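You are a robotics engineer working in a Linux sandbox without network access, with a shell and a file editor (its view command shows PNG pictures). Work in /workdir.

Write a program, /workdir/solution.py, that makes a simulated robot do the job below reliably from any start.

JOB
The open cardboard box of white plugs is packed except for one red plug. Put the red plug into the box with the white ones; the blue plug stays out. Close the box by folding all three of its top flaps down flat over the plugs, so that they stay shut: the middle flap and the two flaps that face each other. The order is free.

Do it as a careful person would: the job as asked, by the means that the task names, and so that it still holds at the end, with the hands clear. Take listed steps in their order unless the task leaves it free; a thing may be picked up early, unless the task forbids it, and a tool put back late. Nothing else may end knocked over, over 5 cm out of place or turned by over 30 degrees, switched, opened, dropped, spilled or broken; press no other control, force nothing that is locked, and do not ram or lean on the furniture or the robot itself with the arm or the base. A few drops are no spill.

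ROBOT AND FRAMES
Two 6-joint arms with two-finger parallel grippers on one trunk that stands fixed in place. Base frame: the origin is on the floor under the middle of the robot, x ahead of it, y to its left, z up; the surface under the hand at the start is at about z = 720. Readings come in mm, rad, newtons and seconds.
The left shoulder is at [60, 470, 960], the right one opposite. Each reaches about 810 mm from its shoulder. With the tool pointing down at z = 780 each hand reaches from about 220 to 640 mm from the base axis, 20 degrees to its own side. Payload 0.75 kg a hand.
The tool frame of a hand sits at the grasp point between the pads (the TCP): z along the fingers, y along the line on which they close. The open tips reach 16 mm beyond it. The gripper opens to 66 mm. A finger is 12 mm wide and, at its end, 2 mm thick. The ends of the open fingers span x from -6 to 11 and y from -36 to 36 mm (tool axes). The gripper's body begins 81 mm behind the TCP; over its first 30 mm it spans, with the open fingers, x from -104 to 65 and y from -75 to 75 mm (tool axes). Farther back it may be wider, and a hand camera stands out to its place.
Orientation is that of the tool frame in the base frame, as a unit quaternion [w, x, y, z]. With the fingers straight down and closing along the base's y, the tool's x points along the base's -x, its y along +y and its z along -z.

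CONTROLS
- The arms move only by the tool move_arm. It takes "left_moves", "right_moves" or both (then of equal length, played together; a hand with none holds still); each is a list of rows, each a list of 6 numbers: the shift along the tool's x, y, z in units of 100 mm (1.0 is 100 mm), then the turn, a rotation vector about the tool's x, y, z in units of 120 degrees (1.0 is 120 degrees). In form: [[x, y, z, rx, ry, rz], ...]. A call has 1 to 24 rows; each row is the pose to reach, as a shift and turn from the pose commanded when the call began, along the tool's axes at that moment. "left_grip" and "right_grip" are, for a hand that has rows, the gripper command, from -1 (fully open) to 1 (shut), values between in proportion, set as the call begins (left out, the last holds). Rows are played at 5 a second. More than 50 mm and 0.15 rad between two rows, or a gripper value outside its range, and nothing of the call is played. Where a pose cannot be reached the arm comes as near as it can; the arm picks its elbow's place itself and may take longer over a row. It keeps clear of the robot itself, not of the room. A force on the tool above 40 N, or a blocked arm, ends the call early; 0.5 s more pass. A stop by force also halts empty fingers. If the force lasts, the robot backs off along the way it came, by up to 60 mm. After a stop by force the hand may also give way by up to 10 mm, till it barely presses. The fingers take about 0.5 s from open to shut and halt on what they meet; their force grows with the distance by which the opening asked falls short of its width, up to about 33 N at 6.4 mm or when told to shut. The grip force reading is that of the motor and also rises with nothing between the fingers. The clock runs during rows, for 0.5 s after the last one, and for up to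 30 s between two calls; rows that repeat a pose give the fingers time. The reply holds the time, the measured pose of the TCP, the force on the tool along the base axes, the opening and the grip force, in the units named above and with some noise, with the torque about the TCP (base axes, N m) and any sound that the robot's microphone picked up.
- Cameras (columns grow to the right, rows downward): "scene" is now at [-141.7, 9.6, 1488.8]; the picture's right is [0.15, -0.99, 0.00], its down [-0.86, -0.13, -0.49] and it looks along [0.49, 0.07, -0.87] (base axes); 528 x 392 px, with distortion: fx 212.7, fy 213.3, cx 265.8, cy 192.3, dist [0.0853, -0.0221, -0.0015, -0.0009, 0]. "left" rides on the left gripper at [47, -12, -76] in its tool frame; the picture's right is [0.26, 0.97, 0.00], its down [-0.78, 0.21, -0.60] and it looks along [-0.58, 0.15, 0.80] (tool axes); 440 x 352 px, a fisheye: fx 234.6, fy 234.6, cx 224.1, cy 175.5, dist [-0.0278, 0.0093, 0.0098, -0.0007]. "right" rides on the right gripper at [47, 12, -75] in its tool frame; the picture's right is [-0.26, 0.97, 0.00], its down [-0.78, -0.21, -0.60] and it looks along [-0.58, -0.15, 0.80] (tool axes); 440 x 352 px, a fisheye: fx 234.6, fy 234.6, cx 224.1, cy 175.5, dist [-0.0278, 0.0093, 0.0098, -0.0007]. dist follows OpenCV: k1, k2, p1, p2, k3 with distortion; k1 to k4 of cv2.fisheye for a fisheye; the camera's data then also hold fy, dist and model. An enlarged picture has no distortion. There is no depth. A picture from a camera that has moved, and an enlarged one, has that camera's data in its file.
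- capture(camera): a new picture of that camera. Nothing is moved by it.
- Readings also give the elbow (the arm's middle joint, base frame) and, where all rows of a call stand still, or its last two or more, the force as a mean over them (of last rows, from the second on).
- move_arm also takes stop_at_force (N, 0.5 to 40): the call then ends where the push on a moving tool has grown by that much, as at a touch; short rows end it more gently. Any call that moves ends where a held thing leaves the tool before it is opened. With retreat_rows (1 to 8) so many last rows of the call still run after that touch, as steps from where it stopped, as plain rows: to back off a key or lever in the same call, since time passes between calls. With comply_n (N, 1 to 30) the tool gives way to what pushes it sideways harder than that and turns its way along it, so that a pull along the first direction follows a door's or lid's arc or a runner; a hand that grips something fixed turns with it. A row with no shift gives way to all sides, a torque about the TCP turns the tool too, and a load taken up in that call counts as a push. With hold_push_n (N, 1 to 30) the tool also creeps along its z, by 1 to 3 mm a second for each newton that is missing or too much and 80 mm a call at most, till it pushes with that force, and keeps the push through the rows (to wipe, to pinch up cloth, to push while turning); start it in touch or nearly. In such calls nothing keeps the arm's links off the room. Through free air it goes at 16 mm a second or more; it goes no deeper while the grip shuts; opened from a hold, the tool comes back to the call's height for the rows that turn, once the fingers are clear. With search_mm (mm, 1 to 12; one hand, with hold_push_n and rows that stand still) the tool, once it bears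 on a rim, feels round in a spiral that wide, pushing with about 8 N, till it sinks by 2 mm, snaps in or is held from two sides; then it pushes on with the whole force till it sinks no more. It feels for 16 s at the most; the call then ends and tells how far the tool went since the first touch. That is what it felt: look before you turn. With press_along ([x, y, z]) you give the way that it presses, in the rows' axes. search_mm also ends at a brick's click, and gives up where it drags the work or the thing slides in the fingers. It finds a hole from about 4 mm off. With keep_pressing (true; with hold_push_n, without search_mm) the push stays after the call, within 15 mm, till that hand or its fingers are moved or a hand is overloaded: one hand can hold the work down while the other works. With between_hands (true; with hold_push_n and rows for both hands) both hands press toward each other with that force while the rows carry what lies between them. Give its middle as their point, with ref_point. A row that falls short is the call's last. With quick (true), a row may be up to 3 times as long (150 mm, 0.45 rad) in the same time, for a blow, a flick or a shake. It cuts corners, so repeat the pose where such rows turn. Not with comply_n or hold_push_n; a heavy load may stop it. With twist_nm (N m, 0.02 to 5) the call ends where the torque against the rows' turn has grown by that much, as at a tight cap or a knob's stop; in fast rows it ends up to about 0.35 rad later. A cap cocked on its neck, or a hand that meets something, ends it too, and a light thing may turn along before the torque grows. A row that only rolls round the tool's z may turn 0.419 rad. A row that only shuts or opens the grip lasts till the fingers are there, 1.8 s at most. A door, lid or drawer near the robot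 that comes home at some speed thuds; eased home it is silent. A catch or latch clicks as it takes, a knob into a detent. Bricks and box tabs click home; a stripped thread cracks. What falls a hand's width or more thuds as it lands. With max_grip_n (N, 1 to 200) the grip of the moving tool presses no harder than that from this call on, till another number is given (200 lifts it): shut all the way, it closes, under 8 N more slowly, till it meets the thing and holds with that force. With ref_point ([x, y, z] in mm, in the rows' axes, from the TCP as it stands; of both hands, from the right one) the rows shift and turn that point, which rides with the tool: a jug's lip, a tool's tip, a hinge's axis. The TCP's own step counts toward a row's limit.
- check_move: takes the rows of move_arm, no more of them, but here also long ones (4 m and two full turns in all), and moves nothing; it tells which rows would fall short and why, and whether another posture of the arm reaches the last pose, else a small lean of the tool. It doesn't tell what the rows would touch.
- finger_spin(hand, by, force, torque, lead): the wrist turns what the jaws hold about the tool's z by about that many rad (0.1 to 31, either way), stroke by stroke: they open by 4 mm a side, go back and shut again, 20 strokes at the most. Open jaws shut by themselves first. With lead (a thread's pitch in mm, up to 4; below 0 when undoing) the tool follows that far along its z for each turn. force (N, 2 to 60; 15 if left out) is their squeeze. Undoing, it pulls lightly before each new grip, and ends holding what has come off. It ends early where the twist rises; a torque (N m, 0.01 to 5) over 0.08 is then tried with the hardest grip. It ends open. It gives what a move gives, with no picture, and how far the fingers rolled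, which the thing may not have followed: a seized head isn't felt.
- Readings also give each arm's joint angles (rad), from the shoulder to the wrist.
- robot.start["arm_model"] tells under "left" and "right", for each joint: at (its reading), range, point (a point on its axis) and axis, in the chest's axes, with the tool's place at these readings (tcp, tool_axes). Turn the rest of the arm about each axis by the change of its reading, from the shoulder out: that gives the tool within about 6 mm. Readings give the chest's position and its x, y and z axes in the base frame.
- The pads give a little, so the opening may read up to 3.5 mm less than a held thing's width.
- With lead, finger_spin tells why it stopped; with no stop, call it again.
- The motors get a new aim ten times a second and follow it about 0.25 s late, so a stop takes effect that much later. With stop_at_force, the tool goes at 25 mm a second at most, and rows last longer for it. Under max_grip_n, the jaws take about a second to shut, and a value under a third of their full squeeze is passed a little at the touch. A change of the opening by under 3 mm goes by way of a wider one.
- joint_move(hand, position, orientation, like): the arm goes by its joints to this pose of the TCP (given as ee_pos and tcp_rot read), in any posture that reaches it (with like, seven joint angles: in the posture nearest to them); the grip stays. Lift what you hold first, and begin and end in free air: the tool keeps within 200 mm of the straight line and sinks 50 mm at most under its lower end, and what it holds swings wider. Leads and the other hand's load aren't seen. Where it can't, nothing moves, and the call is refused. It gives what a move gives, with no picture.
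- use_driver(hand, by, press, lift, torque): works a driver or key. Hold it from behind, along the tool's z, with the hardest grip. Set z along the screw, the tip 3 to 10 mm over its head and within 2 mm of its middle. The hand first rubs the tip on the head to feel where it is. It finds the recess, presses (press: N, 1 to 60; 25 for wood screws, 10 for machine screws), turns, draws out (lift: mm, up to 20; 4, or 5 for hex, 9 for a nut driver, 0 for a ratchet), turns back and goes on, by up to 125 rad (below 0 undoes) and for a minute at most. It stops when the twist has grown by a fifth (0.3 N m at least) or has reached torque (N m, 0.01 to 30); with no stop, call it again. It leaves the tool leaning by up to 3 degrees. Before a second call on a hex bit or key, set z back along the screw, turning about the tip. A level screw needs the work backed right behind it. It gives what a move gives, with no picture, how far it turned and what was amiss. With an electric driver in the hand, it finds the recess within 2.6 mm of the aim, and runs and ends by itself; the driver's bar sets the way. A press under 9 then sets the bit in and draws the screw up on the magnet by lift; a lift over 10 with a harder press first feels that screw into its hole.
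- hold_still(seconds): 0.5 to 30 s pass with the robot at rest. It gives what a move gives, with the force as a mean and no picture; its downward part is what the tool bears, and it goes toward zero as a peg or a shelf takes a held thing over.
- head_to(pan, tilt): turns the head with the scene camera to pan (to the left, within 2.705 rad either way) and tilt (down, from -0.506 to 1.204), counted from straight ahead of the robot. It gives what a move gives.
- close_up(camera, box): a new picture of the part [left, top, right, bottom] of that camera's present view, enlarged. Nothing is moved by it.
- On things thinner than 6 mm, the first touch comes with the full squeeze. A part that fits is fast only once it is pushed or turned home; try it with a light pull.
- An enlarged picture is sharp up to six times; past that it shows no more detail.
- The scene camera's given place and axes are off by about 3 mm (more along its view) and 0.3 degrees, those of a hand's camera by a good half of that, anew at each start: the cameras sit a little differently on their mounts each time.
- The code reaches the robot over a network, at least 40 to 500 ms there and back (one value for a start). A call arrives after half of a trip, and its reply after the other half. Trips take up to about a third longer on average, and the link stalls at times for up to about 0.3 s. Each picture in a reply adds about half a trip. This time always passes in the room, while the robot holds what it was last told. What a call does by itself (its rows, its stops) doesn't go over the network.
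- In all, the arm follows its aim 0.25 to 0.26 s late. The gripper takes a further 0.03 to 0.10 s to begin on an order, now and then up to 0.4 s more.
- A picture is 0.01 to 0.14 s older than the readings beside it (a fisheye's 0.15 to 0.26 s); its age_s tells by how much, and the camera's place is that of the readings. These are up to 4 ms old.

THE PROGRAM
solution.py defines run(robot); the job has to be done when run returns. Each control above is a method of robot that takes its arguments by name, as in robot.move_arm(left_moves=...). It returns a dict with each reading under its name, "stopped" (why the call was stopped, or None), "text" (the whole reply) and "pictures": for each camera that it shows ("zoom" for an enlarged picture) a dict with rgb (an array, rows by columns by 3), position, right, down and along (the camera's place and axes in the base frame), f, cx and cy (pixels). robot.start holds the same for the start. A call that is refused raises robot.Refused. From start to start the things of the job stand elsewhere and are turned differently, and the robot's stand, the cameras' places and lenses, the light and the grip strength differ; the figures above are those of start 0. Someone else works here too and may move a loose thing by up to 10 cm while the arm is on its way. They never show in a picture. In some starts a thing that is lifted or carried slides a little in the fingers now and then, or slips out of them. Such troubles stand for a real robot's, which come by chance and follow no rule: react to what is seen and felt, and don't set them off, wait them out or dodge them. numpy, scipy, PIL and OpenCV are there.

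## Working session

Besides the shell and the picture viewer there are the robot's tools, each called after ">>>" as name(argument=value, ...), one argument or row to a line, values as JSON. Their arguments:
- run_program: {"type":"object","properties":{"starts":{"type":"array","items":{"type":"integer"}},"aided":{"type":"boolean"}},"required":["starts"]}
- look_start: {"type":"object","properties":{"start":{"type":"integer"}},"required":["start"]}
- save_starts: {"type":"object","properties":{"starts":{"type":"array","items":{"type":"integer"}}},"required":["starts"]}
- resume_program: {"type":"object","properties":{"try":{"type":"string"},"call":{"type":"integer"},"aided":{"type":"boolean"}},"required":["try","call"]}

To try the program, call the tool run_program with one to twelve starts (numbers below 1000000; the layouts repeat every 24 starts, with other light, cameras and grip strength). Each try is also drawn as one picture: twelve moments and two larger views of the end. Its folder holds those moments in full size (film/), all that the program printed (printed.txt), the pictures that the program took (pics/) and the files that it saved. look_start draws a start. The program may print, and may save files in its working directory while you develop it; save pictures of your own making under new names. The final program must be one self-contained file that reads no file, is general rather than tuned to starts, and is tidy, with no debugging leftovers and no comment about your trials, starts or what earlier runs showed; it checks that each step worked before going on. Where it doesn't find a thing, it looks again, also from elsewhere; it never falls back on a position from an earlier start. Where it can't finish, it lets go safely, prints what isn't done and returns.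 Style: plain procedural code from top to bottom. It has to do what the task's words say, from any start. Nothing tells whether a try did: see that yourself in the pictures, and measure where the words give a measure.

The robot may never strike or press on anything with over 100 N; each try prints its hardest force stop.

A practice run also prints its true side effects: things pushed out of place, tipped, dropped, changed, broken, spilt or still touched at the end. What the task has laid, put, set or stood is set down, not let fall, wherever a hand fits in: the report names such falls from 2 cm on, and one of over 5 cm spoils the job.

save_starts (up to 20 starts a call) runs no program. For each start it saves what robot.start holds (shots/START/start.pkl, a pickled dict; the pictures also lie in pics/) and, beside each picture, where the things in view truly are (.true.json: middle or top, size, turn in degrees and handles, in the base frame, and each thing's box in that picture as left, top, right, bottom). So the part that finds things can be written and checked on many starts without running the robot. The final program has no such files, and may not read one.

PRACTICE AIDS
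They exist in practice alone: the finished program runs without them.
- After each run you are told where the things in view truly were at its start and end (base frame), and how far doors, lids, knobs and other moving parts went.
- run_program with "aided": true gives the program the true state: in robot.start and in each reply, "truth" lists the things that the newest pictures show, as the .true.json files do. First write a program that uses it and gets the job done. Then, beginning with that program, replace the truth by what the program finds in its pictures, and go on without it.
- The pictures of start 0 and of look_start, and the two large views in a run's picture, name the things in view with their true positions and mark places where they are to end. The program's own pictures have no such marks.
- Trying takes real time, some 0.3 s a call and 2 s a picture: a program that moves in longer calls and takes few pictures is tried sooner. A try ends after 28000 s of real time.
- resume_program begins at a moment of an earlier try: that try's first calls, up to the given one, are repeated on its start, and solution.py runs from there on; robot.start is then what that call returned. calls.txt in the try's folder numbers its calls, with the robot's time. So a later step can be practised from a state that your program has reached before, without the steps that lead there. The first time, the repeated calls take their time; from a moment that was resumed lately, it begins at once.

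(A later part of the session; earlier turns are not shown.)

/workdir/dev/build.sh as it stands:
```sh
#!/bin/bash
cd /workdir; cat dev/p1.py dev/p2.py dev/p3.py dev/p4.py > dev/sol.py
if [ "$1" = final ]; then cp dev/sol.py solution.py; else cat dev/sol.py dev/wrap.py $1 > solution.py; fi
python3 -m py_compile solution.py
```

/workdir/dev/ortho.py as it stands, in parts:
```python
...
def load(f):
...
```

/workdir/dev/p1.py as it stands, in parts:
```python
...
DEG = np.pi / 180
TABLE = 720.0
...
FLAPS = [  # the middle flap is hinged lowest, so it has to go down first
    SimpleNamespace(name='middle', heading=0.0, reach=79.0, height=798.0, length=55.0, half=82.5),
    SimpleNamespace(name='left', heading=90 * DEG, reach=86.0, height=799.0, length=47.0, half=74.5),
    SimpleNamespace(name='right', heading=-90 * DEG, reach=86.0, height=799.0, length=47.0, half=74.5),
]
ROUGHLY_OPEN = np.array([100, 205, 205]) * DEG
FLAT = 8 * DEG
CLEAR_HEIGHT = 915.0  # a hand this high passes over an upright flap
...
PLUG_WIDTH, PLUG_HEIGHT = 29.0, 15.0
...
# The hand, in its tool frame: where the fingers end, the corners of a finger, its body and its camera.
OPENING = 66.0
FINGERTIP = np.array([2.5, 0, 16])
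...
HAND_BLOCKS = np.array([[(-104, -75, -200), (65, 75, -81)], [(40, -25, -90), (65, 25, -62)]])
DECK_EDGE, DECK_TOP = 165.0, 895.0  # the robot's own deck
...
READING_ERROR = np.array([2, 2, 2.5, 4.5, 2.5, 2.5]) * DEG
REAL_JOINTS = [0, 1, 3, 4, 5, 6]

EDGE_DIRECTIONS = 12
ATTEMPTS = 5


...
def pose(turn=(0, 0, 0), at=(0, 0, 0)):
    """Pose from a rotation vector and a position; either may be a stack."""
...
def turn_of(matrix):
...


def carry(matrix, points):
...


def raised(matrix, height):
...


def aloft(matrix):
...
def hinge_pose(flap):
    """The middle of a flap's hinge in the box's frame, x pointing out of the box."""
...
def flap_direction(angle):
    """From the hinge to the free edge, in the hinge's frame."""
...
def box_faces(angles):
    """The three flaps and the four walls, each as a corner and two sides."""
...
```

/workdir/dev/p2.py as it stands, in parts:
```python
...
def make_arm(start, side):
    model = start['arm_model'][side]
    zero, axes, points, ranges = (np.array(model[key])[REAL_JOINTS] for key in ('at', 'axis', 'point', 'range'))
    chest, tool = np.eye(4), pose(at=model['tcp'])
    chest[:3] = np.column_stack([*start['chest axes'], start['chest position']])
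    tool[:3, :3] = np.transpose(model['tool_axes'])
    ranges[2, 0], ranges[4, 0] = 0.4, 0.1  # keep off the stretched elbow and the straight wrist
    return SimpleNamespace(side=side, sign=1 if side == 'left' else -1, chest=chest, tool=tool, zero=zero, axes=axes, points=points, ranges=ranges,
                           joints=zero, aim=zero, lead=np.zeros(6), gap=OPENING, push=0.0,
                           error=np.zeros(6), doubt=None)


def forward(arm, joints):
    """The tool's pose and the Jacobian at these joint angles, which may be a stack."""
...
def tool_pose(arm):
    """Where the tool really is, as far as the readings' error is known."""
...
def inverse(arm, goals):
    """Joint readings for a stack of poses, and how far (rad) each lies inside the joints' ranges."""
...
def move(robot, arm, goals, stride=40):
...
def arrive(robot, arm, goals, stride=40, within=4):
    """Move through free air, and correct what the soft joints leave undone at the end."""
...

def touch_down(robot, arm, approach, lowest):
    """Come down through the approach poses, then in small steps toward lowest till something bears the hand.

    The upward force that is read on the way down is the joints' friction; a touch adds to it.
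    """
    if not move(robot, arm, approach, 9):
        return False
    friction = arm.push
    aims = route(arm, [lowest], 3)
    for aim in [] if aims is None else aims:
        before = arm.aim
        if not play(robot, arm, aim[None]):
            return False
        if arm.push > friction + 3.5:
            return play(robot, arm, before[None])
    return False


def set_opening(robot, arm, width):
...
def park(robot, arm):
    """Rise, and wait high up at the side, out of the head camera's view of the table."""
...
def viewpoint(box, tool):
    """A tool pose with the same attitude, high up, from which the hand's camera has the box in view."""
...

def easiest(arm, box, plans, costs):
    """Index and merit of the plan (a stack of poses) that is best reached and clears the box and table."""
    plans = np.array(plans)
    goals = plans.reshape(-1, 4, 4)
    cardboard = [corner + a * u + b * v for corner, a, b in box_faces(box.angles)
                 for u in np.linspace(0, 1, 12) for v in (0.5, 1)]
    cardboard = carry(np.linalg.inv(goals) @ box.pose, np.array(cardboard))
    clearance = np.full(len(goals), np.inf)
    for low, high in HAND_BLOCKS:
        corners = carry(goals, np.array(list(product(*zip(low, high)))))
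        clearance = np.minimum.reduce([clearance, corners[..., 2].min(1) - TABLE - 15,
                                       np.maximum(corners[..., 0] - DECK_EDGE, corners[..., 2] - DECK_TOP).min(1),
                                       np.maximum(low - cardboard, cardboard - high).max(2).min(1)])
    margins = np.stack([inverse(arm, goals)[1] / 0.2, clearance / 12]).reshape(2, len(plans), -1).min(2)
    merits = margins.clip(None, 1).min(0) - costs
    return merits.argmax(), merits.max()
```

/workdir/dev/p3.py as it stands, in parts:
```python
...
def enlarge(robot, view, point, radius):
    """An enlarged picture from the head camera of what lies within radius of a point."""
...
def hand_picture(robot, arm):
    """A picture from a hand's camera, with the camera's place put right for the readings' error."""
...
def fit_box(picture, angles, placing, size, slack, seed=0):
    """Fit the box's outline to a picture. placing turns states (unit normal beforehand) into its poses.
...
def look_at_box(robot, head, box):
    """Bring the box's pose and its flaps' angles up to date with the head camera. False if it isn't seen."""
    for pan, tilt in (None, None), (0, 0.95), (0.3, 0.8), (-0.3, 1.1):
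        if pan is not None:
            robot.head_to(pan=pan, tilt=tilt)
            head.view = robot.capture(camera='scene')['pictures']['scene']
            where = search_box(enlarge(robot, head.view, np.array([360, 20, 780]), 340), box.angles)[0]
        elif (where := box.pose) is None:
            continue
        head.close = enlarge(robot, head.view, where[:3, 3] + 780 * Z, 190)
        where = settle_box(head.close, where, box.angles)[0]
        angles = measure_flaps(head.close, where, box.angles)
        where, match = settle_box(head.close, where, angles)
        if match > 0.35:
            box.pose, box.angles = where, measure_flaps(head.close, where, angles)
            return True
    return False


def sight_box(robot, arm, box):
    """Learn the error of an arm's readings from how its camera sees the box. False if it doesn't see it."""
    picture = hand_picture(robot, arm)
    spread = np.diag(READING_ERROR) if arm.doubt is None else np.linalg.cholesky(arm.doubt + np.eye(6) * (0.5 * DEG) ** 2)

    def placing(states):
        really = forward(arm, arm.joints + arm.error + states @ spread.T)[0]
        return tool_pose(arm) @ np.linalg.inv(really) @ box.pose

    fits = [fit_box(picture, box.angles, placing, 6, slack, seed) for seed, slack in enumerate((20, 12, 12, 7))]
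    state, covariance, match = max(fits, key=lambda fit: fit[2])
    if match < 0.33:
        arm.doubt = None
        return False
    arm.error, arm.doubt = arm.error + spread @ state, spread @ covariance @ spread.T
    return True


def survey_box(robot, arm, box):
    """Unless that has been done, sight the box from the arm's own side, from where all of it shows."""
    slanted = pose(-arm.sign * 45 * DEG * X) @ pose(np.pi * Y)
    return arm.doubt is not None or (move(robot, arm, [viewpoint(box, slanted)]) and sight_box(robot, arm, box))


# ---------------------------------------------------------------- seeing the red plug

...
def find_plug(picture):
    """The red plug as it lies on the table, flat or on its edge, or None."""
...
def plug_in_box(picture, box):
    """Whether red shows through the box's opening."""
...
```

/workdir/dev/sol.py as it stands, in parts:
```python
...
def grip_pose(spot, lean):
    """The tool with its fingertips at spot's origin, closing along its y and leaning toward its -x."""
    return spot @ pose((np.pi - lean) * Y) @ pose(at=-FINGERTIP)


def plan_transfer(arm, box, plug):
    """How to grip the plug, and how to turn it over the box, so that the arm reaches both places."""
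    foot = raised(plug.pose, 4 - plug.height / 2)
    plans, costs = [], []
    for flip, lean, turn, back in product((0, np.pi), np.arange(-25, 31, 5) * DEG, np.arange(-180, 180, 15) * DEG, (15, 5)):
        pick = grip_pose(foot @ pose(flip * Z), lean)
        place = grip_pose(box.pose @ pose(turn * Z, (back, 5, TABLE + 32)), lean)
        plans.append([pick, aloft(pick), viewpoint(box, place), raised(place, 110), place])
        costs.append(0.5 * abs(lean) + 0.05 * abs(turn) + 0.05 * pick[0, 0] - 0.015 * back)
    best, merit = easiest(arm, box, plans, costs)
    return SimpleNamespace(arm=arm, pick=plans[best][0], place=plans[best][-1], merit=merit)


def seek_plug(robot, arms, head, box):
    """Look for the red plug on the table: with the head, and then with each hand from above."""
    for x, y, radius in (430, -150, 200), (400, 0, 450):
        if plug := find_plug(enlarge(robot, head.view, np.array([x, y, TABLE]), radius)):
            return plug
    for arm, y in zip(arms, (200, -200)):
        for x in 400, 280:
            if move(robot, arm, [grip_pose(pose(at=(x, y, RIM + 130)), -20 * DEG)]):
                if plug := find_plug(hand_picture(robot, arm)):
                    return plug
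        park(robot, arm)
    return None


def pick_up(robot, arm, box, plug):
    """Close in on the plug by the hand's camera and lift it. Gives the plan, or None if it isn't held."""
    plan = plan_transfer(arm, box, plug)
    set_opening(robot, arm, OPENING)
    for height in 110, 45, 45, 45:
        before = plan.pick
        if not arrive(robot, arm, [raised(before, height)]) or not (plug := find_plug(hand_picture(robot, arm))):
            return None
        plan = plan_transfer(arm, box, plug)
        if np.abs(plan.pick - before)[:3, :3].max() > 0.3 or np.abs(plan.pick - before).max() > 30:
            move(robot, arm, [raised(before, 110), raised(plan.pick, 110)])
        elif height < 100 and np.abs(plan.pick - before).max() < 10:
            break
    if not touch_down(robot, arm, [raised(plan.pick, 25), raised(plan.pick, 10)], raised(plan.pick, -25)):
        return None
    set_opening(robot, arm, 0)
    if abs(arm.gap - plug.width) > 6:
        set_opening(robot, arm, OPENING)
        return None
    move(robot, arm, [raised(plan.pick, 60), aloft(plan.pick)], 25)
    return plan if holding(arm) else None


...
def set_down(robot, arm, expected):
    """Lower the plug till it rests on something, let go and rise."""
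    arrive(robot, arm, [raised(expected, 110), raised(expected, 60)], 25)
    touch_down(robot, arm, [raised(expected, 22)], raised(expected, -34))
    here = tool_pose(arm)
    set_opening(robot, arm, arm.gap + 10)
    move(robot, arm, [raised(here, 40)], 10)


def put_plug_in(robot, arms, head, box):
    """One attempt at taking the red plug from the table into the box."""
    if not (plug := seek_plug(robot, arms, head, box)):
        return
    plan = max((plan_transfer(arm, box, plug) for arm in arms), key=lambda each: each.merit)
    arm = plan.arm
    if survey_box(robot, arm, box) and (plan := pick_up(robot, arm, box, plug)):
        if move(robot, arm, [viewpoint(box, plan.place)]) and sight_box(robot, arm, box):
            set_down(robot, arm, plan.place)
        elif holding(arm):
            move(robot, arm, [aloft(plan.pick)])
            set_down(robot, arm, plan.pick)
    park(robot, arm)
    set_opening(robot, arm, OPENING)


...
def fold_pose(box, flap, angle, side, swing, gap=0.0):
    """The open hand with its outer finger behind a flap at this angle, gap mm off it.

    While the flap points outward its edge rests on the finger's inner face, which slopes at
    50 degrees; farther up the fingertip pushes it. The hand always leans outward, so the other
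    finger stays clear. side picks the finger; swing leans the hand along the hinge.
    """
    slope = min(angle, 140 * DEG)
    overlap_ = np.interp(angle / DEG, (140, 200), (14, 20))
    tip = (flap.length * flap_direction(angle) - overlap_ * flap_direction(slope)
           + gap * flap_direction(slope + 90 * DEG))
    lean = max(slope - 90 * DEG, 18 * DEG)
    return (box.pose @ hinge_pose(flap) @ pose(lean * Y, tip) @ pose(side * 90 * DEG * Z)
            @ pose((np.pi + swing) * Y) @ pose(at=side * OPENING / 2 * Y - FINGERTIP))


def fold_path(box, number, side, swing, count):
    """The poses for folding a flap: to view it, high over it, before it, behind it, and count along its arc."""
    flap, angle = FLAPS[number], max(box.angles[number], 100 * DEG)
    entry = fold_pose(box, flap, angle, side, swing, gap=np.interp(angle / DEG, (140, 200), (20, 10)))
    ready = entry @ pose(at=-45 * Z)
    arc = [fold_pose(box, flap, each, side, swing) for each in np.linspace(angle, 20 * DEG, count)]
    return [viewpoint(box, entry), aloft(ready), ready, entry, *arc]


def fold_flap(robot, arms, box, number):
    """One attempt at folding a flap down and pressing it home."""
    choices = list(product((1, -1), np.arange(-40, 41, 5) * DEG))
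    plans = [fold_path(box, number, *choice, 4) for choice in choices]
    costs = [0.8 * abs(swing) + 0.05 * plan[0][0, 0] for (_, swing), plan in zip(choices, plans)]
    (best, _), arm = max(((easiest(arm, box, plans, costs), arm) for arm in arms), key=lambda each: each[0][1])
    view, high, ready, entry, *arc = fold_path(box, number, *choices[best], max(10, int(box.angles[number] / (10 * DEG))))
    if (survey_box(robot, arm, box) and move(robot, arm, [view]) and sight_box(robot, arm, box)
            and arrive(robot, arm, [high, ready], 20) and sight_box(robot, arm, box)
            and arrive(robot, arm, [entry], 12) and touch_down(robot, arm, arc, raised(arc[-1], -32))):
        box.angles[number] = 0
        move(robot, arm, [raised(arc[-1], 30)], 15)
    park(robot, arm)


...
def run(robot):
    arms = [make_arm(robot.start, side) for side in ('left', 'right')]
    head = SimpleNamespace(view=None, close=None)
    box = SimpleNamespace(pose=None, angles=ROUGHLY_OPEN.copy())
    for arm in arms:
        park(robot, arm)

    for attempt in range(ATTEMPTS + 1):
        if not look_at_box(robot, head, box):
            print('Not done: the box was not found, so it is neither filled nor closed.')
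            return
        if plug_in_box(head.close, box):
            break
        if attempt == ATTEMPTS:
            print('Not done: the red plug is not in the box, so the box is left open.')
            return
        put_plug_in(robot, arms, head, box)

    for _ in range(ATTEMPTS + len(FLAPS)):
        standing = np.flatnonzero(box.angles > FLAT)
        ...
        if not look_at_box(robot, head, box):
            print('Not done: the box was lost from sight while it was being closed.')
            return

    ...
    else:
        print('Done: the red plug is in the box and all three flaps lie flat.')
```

```bash
cd /workdir && python3 - <<'E'
import re
def sub(f,a,b):
    s=open(f).read(); assert s.count(a)==1,(f,a,s.count(a)); open(f,'w').write(s.replace(a,b))
p2='dev/p2.py';p3='dev/p3.py';p1='dev/p1.py'
sub(p2,'''    return SimpleNamespace(side=side, sign=1 if side == 'left' else -1, chest=chest, tool=tool, zero=zero, axes=axes, points=points, ranges=ranges,
                           joints=zero, aim=zero, lead=np.zeros(6), gap=OPENING, push=0.0,
                           error=np.zeros(6), doubt=None)
''','''    return SimpleNamespace(side=side, sign=1 if side == 'left' else -1, chest=chest, tool=tool, zero=zero,
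                           axes=axes, points=points, ranges=ranges, joints=zero, aim=zero, lead=np.zeros(6),
                           gap=OPENING, push=0.0, error=np.zeros(6), doubt=np.diag(READING_ERROR ** 2))
''')
sub(p2,'''def touch_down(robot, arm, approach, lowest):
    """Come down through the approach poses, then in small steps toward lowest till something bears the hand.

    The upward force that is read on the way down is the joints' friction; a touch adds to it.
    """
    if not move(robot, arm, approach, 9):
        return False
    friction = arm.push
''','''def touch_down(robot, arm, approach, lowest, force):
    """Come down through the approach poses, then in small steps toward lowest till the hand bears on something.

    The upward force that is read on the way down is the joints' friction; a touch adds force (N) to it.
    """
    if not move(robot, arm, approach, 9):
        return False
    friction = max(arm.push, LEAST_FRICTION)
''')
sub(p2,'arm.push > friction + 3.5','arm.push > friction + force')
sub(p1,'REAL_JOINTS =','LEAST_FRICTION = 4.5  # N, as it shows in the force reading of a sinking hand\nREAL_JOINTS =')
s=open(p2).read()
i=s.index('def easiest(')
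s=s[:i]+'''def cardboard_around(box, tools):
    """Points all over the box, in the frame of each of these tool poses."""
    points = [corner + a * u + b * v for corner, a, b in box_faces(box.angles)
              for u in np.linspace(0, 1, 12) for v in (0.2, 0.6, 1)]
    return carry(np.linalg.inv(tools) @ box.pose, np.array(points))


def merits(arm, box, plans):
    """For each plan (a stack of poses): 1 if it is reached with ease and the hand's body stays clear, else less.

    A nearly straight elbow is avoided, because it makes the joints' friction read as a large force.
    """
    goals = np.reshape(plans, (-1, 4, 4))
    cardboard = cardboard_around(box, goals)
    joints, room = inverse(arm, goals)
    margins = [room / 0.2, (joints[:, 2] - 0.2) / 0.8]
    for low, high in HAND_BLOCKS:
        corners = carry(goals, np.array(list(product(*zip(low, high)))))
        margins += [(corners[..., 2].min(1) - TABLE - 15) / 12,
                    np.maximum(corners[..., 0] - DECK_EDGE, corners[..., 2] - DECK_TOP).min(1) / 12,
                    np.maximum(low - cardboard, cardboard - high).max(2).min(1) / 12]
    return np.min(margins, axis=0).reshape(len(plans), -1).min(1).clip(None, 1)


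def whim(count, attempt):
    """Random costs that grow with the attempts, so that a plan which has failed is not simply repeated."""
    return 0.1 * attempt * np.random.default_rng(attempt).random(count)
'''
open(p2,'w').write(s)
s=open(p3).read()
i=s.index('def sight_box(');j=s.index('# ---------------------------------------------------------------- seeing the red plug')
s=s[:i]+'''def sight_box(robot, arm, box):
    """Learn the error of an arm's readings from how its camera sees the box. False if it doesn't see it."""
    picture = hand_picture(robot, arm)
    spread = np.linalg.cholesky(arm.doubt + np.eye(6) * (0.5 * DEG) ** 2)

    def placing(states):
        really = forward(arm, arm.joints + arm.error + states @ spread.T)[0]
        return tool_pose(arm) @ np.linalg.inv(really) @ box.pose

    fits = [fit_box(picture, box.angles, placing, 6, slack, seed) for seed, slack in enumerate((20, 12, 12, 7))]
    state, covariance, match = max(fits, key=lambda fit: fit[2])
    if match < GOOD_MATCH:
        return False
    arm.error, arm.doubt = arm.error + spread @ state, spread @ covariance @ spread.T
    return True


def survey_box(robot, arm, box, attempt):
    """Learn the readings' error afresh, from the arm's own side of the box, from where all of it shows."""
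    arm.error, arm.doubt = np.zeros(6), np.diag(READING_ERROR ** 2)
    slanted = pose(-arm.sign * (45, 30, 40)[attempt % 3] * DEG * X) @ pose(np.pi * Y + 0 * Z)
    return move(robot, arm, [viewpoint(box, slanted)]) and sight_box(robot, arm, box)


'''.replace(' + 0 * Z','')+s[j:]
s=s.replace('if match > 0.35:','if match > GOOD_MATCH:')
open(p3,'w').write(s)
sub(p1,'EDGE_DIRECTIONS = 12\n','EDGE_DIRECTIONS = 12\nGOOD_MATCH = 0.34\n')
E
cat > dev/p4.py <<'E'
# ---------------------------------------------------------------- putting the plug in

def grip_pose(spot, lean):
    """The tool with its fingertips at spot's origin, closing along its y and leaning toward its -x."""
    return spot @ pose((np.pi - lean) * Y) @ pose(at=-FINGERTIP)


def finger_room(box, tools):
    """How far the box stays from the wedge of the open fingers at each of these tool poses."""
    x, y, z = np.moveaxis(cardboard_around(box, tools) - FINGERTIP, -1, 0)
    return np.maximum.reduce([np.abs(x) - 9 + 0.33 * z, np.abs(y) - GRIP_OPENING / 2 - 3 + 0.55 * z, z]).min(1)


def plan_transfer(arm, box, plug, attempt):
    """How to grip the plug, and how to turn it over the box, so that the arm reaches both places."""
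    foot = raised(plug.pose, 4 - plug.height / 2)
    leans = np.arange(-25, 31, 5) * DEG
    grips = list(product((0, np.pi), leans))
    picks = np.array([grip_pose(foot @ pose(flip * Z), lean) for flip, lean in grips])
    pick_merits = np.minimum(merits(arm, box, [[pick, aloft(pick)] for pick in picks]), finger_room(box, picks) / 10)
    pick_merits -= 0.05 * picks[:, 0, 0] + 0.5 * np.abs(np.tile(leans, 2)) + whim(len(picks), attempt)
    spots = list(product(np.arange(-180, 180, 15) * DEG, (15, 5)))
    places = np.array([grip_pose(box.pose @ pose(turn * Z, (back, 5, TABLE + 32)), lean)
                       for lean in leans for turn, back in spots])
    place_merits = merits(arm, box, [[viewpoint(box, place), raised(place, 110), place] for place in places])
    place_merits = place_merits.reshape(len(leans), -1) - [0.05 * abs(turn) - 0.015 * back for turn, back in spots]
    both = pick_merits + np.tile(place_merits.max(1), 2)
    best, lean = both.argmax(), both.argmax() % len(leans)
    place = places[lean * len(spots) + place_merits[lean].argmax()]
    return SimpleNamespace(arm=arm, pick=picks[best], place=place, merit=both[best])


def seek_plug(robot, arms, head):
    """Look for the red plug on the table: with the head, and then with each hand from above."""
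    for x, y, radius in (430, -150, 200), (400, 0, 450):
        if plug := find_plug(enlarge(robot, head.view, np.array([x, y, TABLE]), radius)):
            return plug
    for arm in arms:
        for x in 400, 280:
            if move(robot, arm, [grip_pose(pose(at=(x, 200 * arm.sign, CLEAR_HEIGHT)), -20 * DEG)]):
                plug = plug or find_plug(hand_picture(robot, arm))
        park(robot, arm)
        if plug:
            return plug
    return None


def holding(arm):
    return PLUG_HEIGHT / 2 < arm.gap < PLUG_WIDTH + 12


def pick_up(robot, arm, box, plan, attempt):
    """Close in on the plug by the hand's camera and lift it. Gives the plan, or None if it isn't held."""
    set_opening(robot, arm, GRIP_OPENING)
    way = [aloft(plan.pick), raised(plan.pick, 110)]
    for _ in range(6):
        if not arrive(robot, arm, way) or not (plug := find_plug(hand_picture(robot, arm))):
            return None
        plan = plan_transfer(arm, box, plug, attempt)
        hover = raised(plan.pick, 45)
        shift, turn = np.linalg.norm((hover - way[-1])[:2, 3]), np.abs(hover - way[-1])[:3, :3].max()
        if shift > 30 or turn > 0.3:
            way = [aloft(way[-1]), aloft(hover), raised(plan.pick, 110)]
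        elif shift > 10 or way[-1][2, 3] > hover[2, 3] + 30:
            way = [hover]
        else:
            break
    else:
        return None
    if not touch_down(robot, arm, [raised(plan.pick, 25), raised(plan.pick, 10)], raised(plan.pick, -25), 3.5):
        return None
    set_opening(robot, arm, 0)
    if not holding(arm):
        set_opening(robot, arm, GRIP_OPENING)
        return None
    move(robot, arm, [raised(plan.pick, 60), aloft(plan.pick)], 25)
    return plan if holding(arm) else None


def set_down(robot, arm, expected):
    """Lower the plug till it rests on something, let go and rise."""
    arrive(robot, arm, [raised(expected, 110), raised(expected, 60)], 25)
    if holding(arm):
        touch_down(robot, arm, [raised(expected, 22)], raised(expected, -34), 3.5)
        here = tool_pose(arm)
        set_opening(robot, arm, arm.gap + 10)
        move(robot, arm, [raised(here, 40)], 10)


def put_plug_in(robot, arms, head, box, attempt):
    """One attempt at taking the red plug from the table into the box."""
    if not (plug := seek_plug(robot, arms, head)):
        return
    plan = max((plan_transfer(arm, box, plug, attempt) for arm in arms), key=lambda each: each.merit)
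    arm = plan.arm
    if survey_box(robot, arm, box, attempt) and (plan := pick_up(robot, arm, box, plan, attempt)):
        if move(robot, arm, [viewpoint(box, plan.place)]) and (sight_box(robot, arm, box) or attempt > 1):
            set_down(robot, arm, plan.place)
        elif holding(arm):
            move(robot, arm, [aloft(plan.pick)])
            set_down(robot, arm, plan.pick)
    park(robot, arm)
    set_opening(robot, arm, OPENING)


# ---------------------------------------------------------------- folding a flap

def fold_pose(box, flap, angle, side, swing, gap=0.0):
    """The open hand with its outer finger behind a flap at this angle, gap mm off it.

    While the flap points outward its edge rests on the finger's inner face, which slopes at
    50 degrees; farther up the fingertip pushes it. The hand always leans outward, so the other
    finger stays clear. side picks the finger; swing leans the hand along the hinge.
    """
    slope = min(angle, 140 * DEG)
    lap = np.interp(angle / DEG, (140, 200), (14, 20))
    tip = flap.length * flap_direction(angle) - lap * flap_direction(slope) + gap * flap_direction(slope + 90 * DEG)
    lean = max(slope - 90 * DEG, 18 * DEG)
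    return (box.pose @ hinge_pose(flap) @ pose(lean * Y, tip) @ pose(side * 90 * DEG * Z)
            @ pose((np.pi + swing) * Y) @ pose(at=side * OPENING / 2 * Y - FINGERTIP))


def fold_path(box, number, side, swing, count):
    """The poses for folding a flap: to view it, high over it, before it, behind it, and count along its arc."""
    flap, angle = FLAPS[number], max(box.angles[number], 100 * DEG)
    entry = fold_pose(box, flap, angle, side, swing, gap=np.interp(angle / DEG, (140, 200), (20, 10)))
    ready = entry @ pose(at=-45 * Z)
    arc = [fold_pose(box, flap, each, side, swing) for each in np.linspace(angle, 10 * DEG, count)]
    return [viewpoint(box, entry), aloft(ready), ready, entry, *arc]


def plan_fold(arms, box, number, attempt):
    """The arm that folds this flap most easily, and its path."""
    choices = list(product((1, -1), np.arange(-40, 41, 5) * DEG))
    plans = np.array([fold_path(box, number, *choice, 4) for choice in choices])
    costs = 0.8 * np.abs(choices)[:, 1] + 0.05 * plans[:, 0, 0, 0] + whim(len(plans), attempt)
    worth = np.array([merits(arm, box, plans) - costs for arm in arms])
    which, best = np.unravel_index(worth.argmax(), worth.shape)
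    return arms[which], fold_path(box, number, *choices[best], max(10, int(box.angles[number] / (10 * DEG))))


def fold_flap(robot, arms, box, number, attempt):
    """One attempt at folding a flap down and pressing it home.

    A first attempt is broken off if the hand doesn't find the box where it was, as it may have been moved.
    """
    arm, (view, high, ready, entry, *arc) = plan_fold(arms, box, number, attempt)
    if (survey_box(robot, arm, box, attempt) and move(robot, arm, [view])
            and (sight_box(robot, arm, box) or attempt > 0) and arrive(robot, arm, [high, ready], 20)):
        sight_box(robot, arm, box)
        if arrive(robot, arm, [entry], 12) and touch_down(robot, arm, arc, raised(arc[-1], -25), 6.5):
            box.angles[number] = 0
            move(robot, arm, [raised(arc[-1], 35)], 15)
    park(robot, arm)


# ---------------------------------------------------------------- the job

def run(robot):
    arms = [make_arm(robot.start, side) for side in ('left', 'right')]
    head = SimpleNamespace(view=None, close=None)
    box = SimpleNamespace(pose=None, angles=ROUGHLY_OPEN.copy())
    for arm in arms:
        park(robot, arm)

    for attempt in range(ATTEMPTS + 1):
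        if not look_at_box(robot, head, box):
            print('Not done: the box was not found, so it is neither filled nor closed.')
            return
        if plug_in_box(head.close, box):
            break
        if attempt == ATTEMPTS:
            print('Not done: the red plug is not in the box, so the box is left open.')
            return
        put_plug_in(robot, arms, head, box, attempt)

    attempts = [0] * len(FLAPS)
    while standing := [number for number, angle in enumerate(box.angles) if angle > FLAT]:
        number = standing[0]
        if attempts[number] == ATTEMPTS:
            print('Not done: these flaps are not flat:', ', '.join(FLAPS[each].name for each in standing))
            return
        fold_flap(robot, arms, box, number, attempts[number])
        attempts[number] += 1
        if not look_at_box(robot, head, box):
            print('Not done: the box was lost from sight while it was being closed.')
            return
    print('Done: the red plug is in the box and all three flaps lie flat.')
E
sed -i 's/^OPENING = 66.0$/OPENING, GRIP_OPENING = 66.0, 56.0/' dev/p1.py
cat > dev/o1.py <<'E'
import sys,pickle,json,time,glob
sys.path.insert(0,'dev')
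from sol import *
import sol
np.set_printoptions(precision=2,suppress=True,linewidth=200)
def truth(s):
    T=json.load(open(f'shots/{s}/pics/000_scene.true.json'))
    T=T['things'] if isinstance(T,dict) else T
    return {t['name']:t for t in T}
def setup(s):
    st=pickle.load(open(f'shots/{s}/start.pkl','rb'));T=truth(s)
    b=T['cardboard box'];box=SimpleNamespace(pose=pose((b['yaw']+90)*DEG*Z,(*b['centre'][:2],0)),angles=np.array([100,204.3,212.3])*DEG)
    r=T.get('red plug',{'centre':[460,-180,727]})['centre']
    plug=SimpleNamespace(pose=pose(at=(r[0]+5,r[1],727.5)),height=15,width=29)
    return st,[make_arm(st,h) for h in('left','right')],box,plug
if __name__=='__main__':
  for s in range(24):
    st,arms,box,plug=setup(s);t=time.time()
    p=max((plan_transfer(a,box,plug,0) for a in arms),key=lambda p:p.merit)
    q,room=inverse(p.arm,np.array([p.pick,aloft(p.pick),viewpoint(box,p.place),p.place]))
    print('%2d'%s,box.pose[:2,3],round(turn_of(box.pose)[2]/DEG),p.arm.side[0],'m%.2f'%p.merit,'lean',round(np.arcsin(p.pick[0,2])/DEG),'flip'*int(p.pick[0,0]>0),'turn',round(np.arctan2(*(-(np.linalg.inv(box.pose)@p.place)[1::-1,0]))/DEG),'r%.2f e%.2f'%(room.min(),q[:,2].min()),'u',round((np.linalg.inv(box.pose)@p.place@[*FINGERTIP,1])[0]),'fr%.0f'%finger_room(box,p.pick[None])[0],'%.1fs'%(time.time()-t),end=' | ')
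    for n,flap in enumerate(FLAPS):
        arm,path=plan_fold(arms,box,n,0);q,room=inverse(arm,np.array(path))
        loc=np.linalg.inv(box.pose@hinge_pose(flap))@path[-1]
        print(arm.side[0],'%+d'%np.sign(loc[0,1]),round(np.arcsin(loc[1,2])/DEG),'r%.2f e%.2f'%(room.min(),q[:,2].min()),end=' | ')
        box.angles[n]=0
    print()
E
dev/build.sh && python3 dev/o1.py
```

```text
 0 [348.  59.] -19 r m1.92 lean 20  turn 45 r0.26 e1.04 u 15 fr24 0.7s | r +1 20 r0.30 e0.82 | l +1 0 r0.57 e1.60 | r -1 -5 r0.19 e1.25 | 
 1 [341.  57.] 10 r m2.07 lean 20  turn 30 r0.29 e1.11 u 15 fr40 0.6s | l -1 -10 r0.45 e0.97 | l +1 0 r0.36 e1.78 | r -1 0 r0.44 e1.17 | 
 2 [336. 117.] -24 r m1.37 lean 25 flip turn -105 r0.20 e0.95 u 5 fr22 0.6s | l -1 -20 r0.39 e0.85 | l +1 0 r0.59 e1.80 | r -1 -15 r0.29 e0.89 | 
 3 [336.  77.] -6 r m1.92 lean 20  turn 45 r0.24 e1.00 u 15 fr51 0.7s | l +1 -20 r0.44 e1.00 | l +1 0 r0.61 e1.79 | r -1 0 r0.30 e1.17 | 
 4 [385.  43.] 3 r m1.98 lean 20  turn 30 r0.24 e1.01 u 15 fr29 0.7s | l -1 -20 r0.28 e0.68 | l +1 0 r0.54 e1.55 | r -1 0 r0.41 e1.12 | 
 5 [353.  99.] -11 r m1.70 lean 25  turn 45 r0.16 e0.87 u 15 fr20 0.6s | l -1 -20 r0.41 e0.90 | l +1 0 r0.66 e1.77 | r -1 0 r0.18 e0.98 | 
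 6 [354.  84.] 2 r m1.79 lean 20  turn 45 r0.18 e0.89 u 15 fr19 0.6s | l -1 -15 r0.45 e0.99 | l +1 0 r0.52 e1.80 | r -1 0 r0.36 e1.01 | 
 7 [283.  87.] -1 r m1.98 lean 20  turn 30 r0.25 e1.02 u 15 fr20 0.6s | l -1 0 r0.50 e1.00 | l +1 0 r0.45 e2.00 | r -1 0 r0.31 e1.26 | 
 8 [370.  78.] -1 r m1.75 lean 20  turn 45 r0.17 e0.86 u 15 fr56 0.6s | l -1 -20 r0.40 e0.91 | l +1 0 r0.59 e1.71 | r -1 0 r0.35 e1.00 | 
 9 [326.  63.] -17 r m1.36 lean 5  turn 90 r0.12 e0.72 u 5 fr9 0.7s | r +1 20 r0.33 e0.88 | l +1 0 r0.63 e1.71 | r -1 -5 r0.21 e1.30 | 
10 [334.  54.] -1 r m1.47 lean -15 flip turn 30 r0.14 e0.66 u 15 fr29 0.6s | l +1 -20 r0.44 e1.01 | l +1 0 r0.52 e1.74 | r -1 0 r0.42 e1.29 | 
11 [280.  75.] -2 r m2.07 lean 20  turn 30 r0.29 e1.11 u 15 fr52 0.6s | l -1 -5 r0.51 e1.06 | l +1 0 r0.45 e1.96 | r -1 0 r0.29 e1.34 | 
12 [387.  66.] 14 r m1.78 lean 20  turn 45 r0.18 e0.88 u 15 fr46 0.6s | l +1 -20 r0.45 e1.06 | l +1 0 r0.39 e1.68 | r -1 5 r0.34 e0.98 | 
13 [342.  73.] -13 r m1.17 lean -15 flip turn 45 r0.14 e0.66 u 15 fr38 0.6s | l -1 -20 r0.36 e0.79 | l +1 0 r0.64 e1.72 | r -1 -5 r0.31 e1.16 | 
14 [359.  43.] 5 r m2.07 lean 20  turn 30 r0.30 e1.12 u 15 fr29 0.6s | l -1 -20 r0.41 e0.96 | l +1 0 r0.46 e1.65 | r -1 0 r0.47 e1.22 | 
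15 [330. -13.] 20 r m2.14 lean 15  turn 0 r0.41 e1.37 u 15 fr38 0.6s | l +1 -15 r0.43 e1.02 | l +1 10 r0.33 e1.51 | r -1 0 r0.54 e1.48 | 
16 [383.  73.] 16 r m1.74 lean 25  turn 30 r0.21 e0.98 u 15 fr45 0.6s | l +1 -15 r0.45 e1.02 | l +1 0 r0.35 e1.73 | r -1 10 r0.38 e1.06 | 
17 [341.  68.] -17 r m1.21 lean -10 flip turn 90 r0.15 e0.80 u 5 fr29 0.6s | r +1 20 r0.26 e0.73 | l +1 0 r0.61 e1.67 | r -1 -5 r0.21 e1.22 | 
18 [385.  24.] 24 r m2.09 lean 20  turn 0 r0.28 e1.08 u 15 fr21 0.7s | l -1 -15 r0.39 e1.00 | l +1 5 r0.26 e1.54 | r -1 0 r0.34 e1.03 | 
19 [331.  71.] 4 r m1.98 lean 20  turn 30 r0.24 e1.02 u 15 fr90 0.7s | l -1 -10 r0.46 e0.98 | l +1 0 r0.44 e1.83 | r -1 0 r0.44 e1.17 | 
20 [364.  52.] 5 r m2.02 lean 20  turn 30 r0.26 e1.04 u 15 fr37 0.7s | l -1 -20 r0.41 e0.97 | l +1 0 r0.48 e1.67 | r -1 0 r0.43 e1.14 | 
21 [285.  22.] 0 r m2.14 lean 15  turn 0 r0.35 e1.19 u 15 fr11 0.7s | l +1 -15 r0.46 e1.02 | l +1 0 r0.40 e1.76 | r -1 0 r0.37 e1.58 | 
22 [322.   3.] 0 r m2.14 lean 15  turn 0 r0.33 e1.22 u 15 fr38 0.6s | l -1 -20 r0.36 e0.86 | l +1 0 r0.46 e1.59 | r -1 0 r0.45 e1.56 | 
23 [275.  57.] 1 r m2.12 lean 15  turn 15 r0.29 e1.08 u 15 fr42 0.6s | l +1 -5 r0.49 e1.01 | l +1 0 r0.38 e1.92 | r -1 0 r0.35 e1.43 | 
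```

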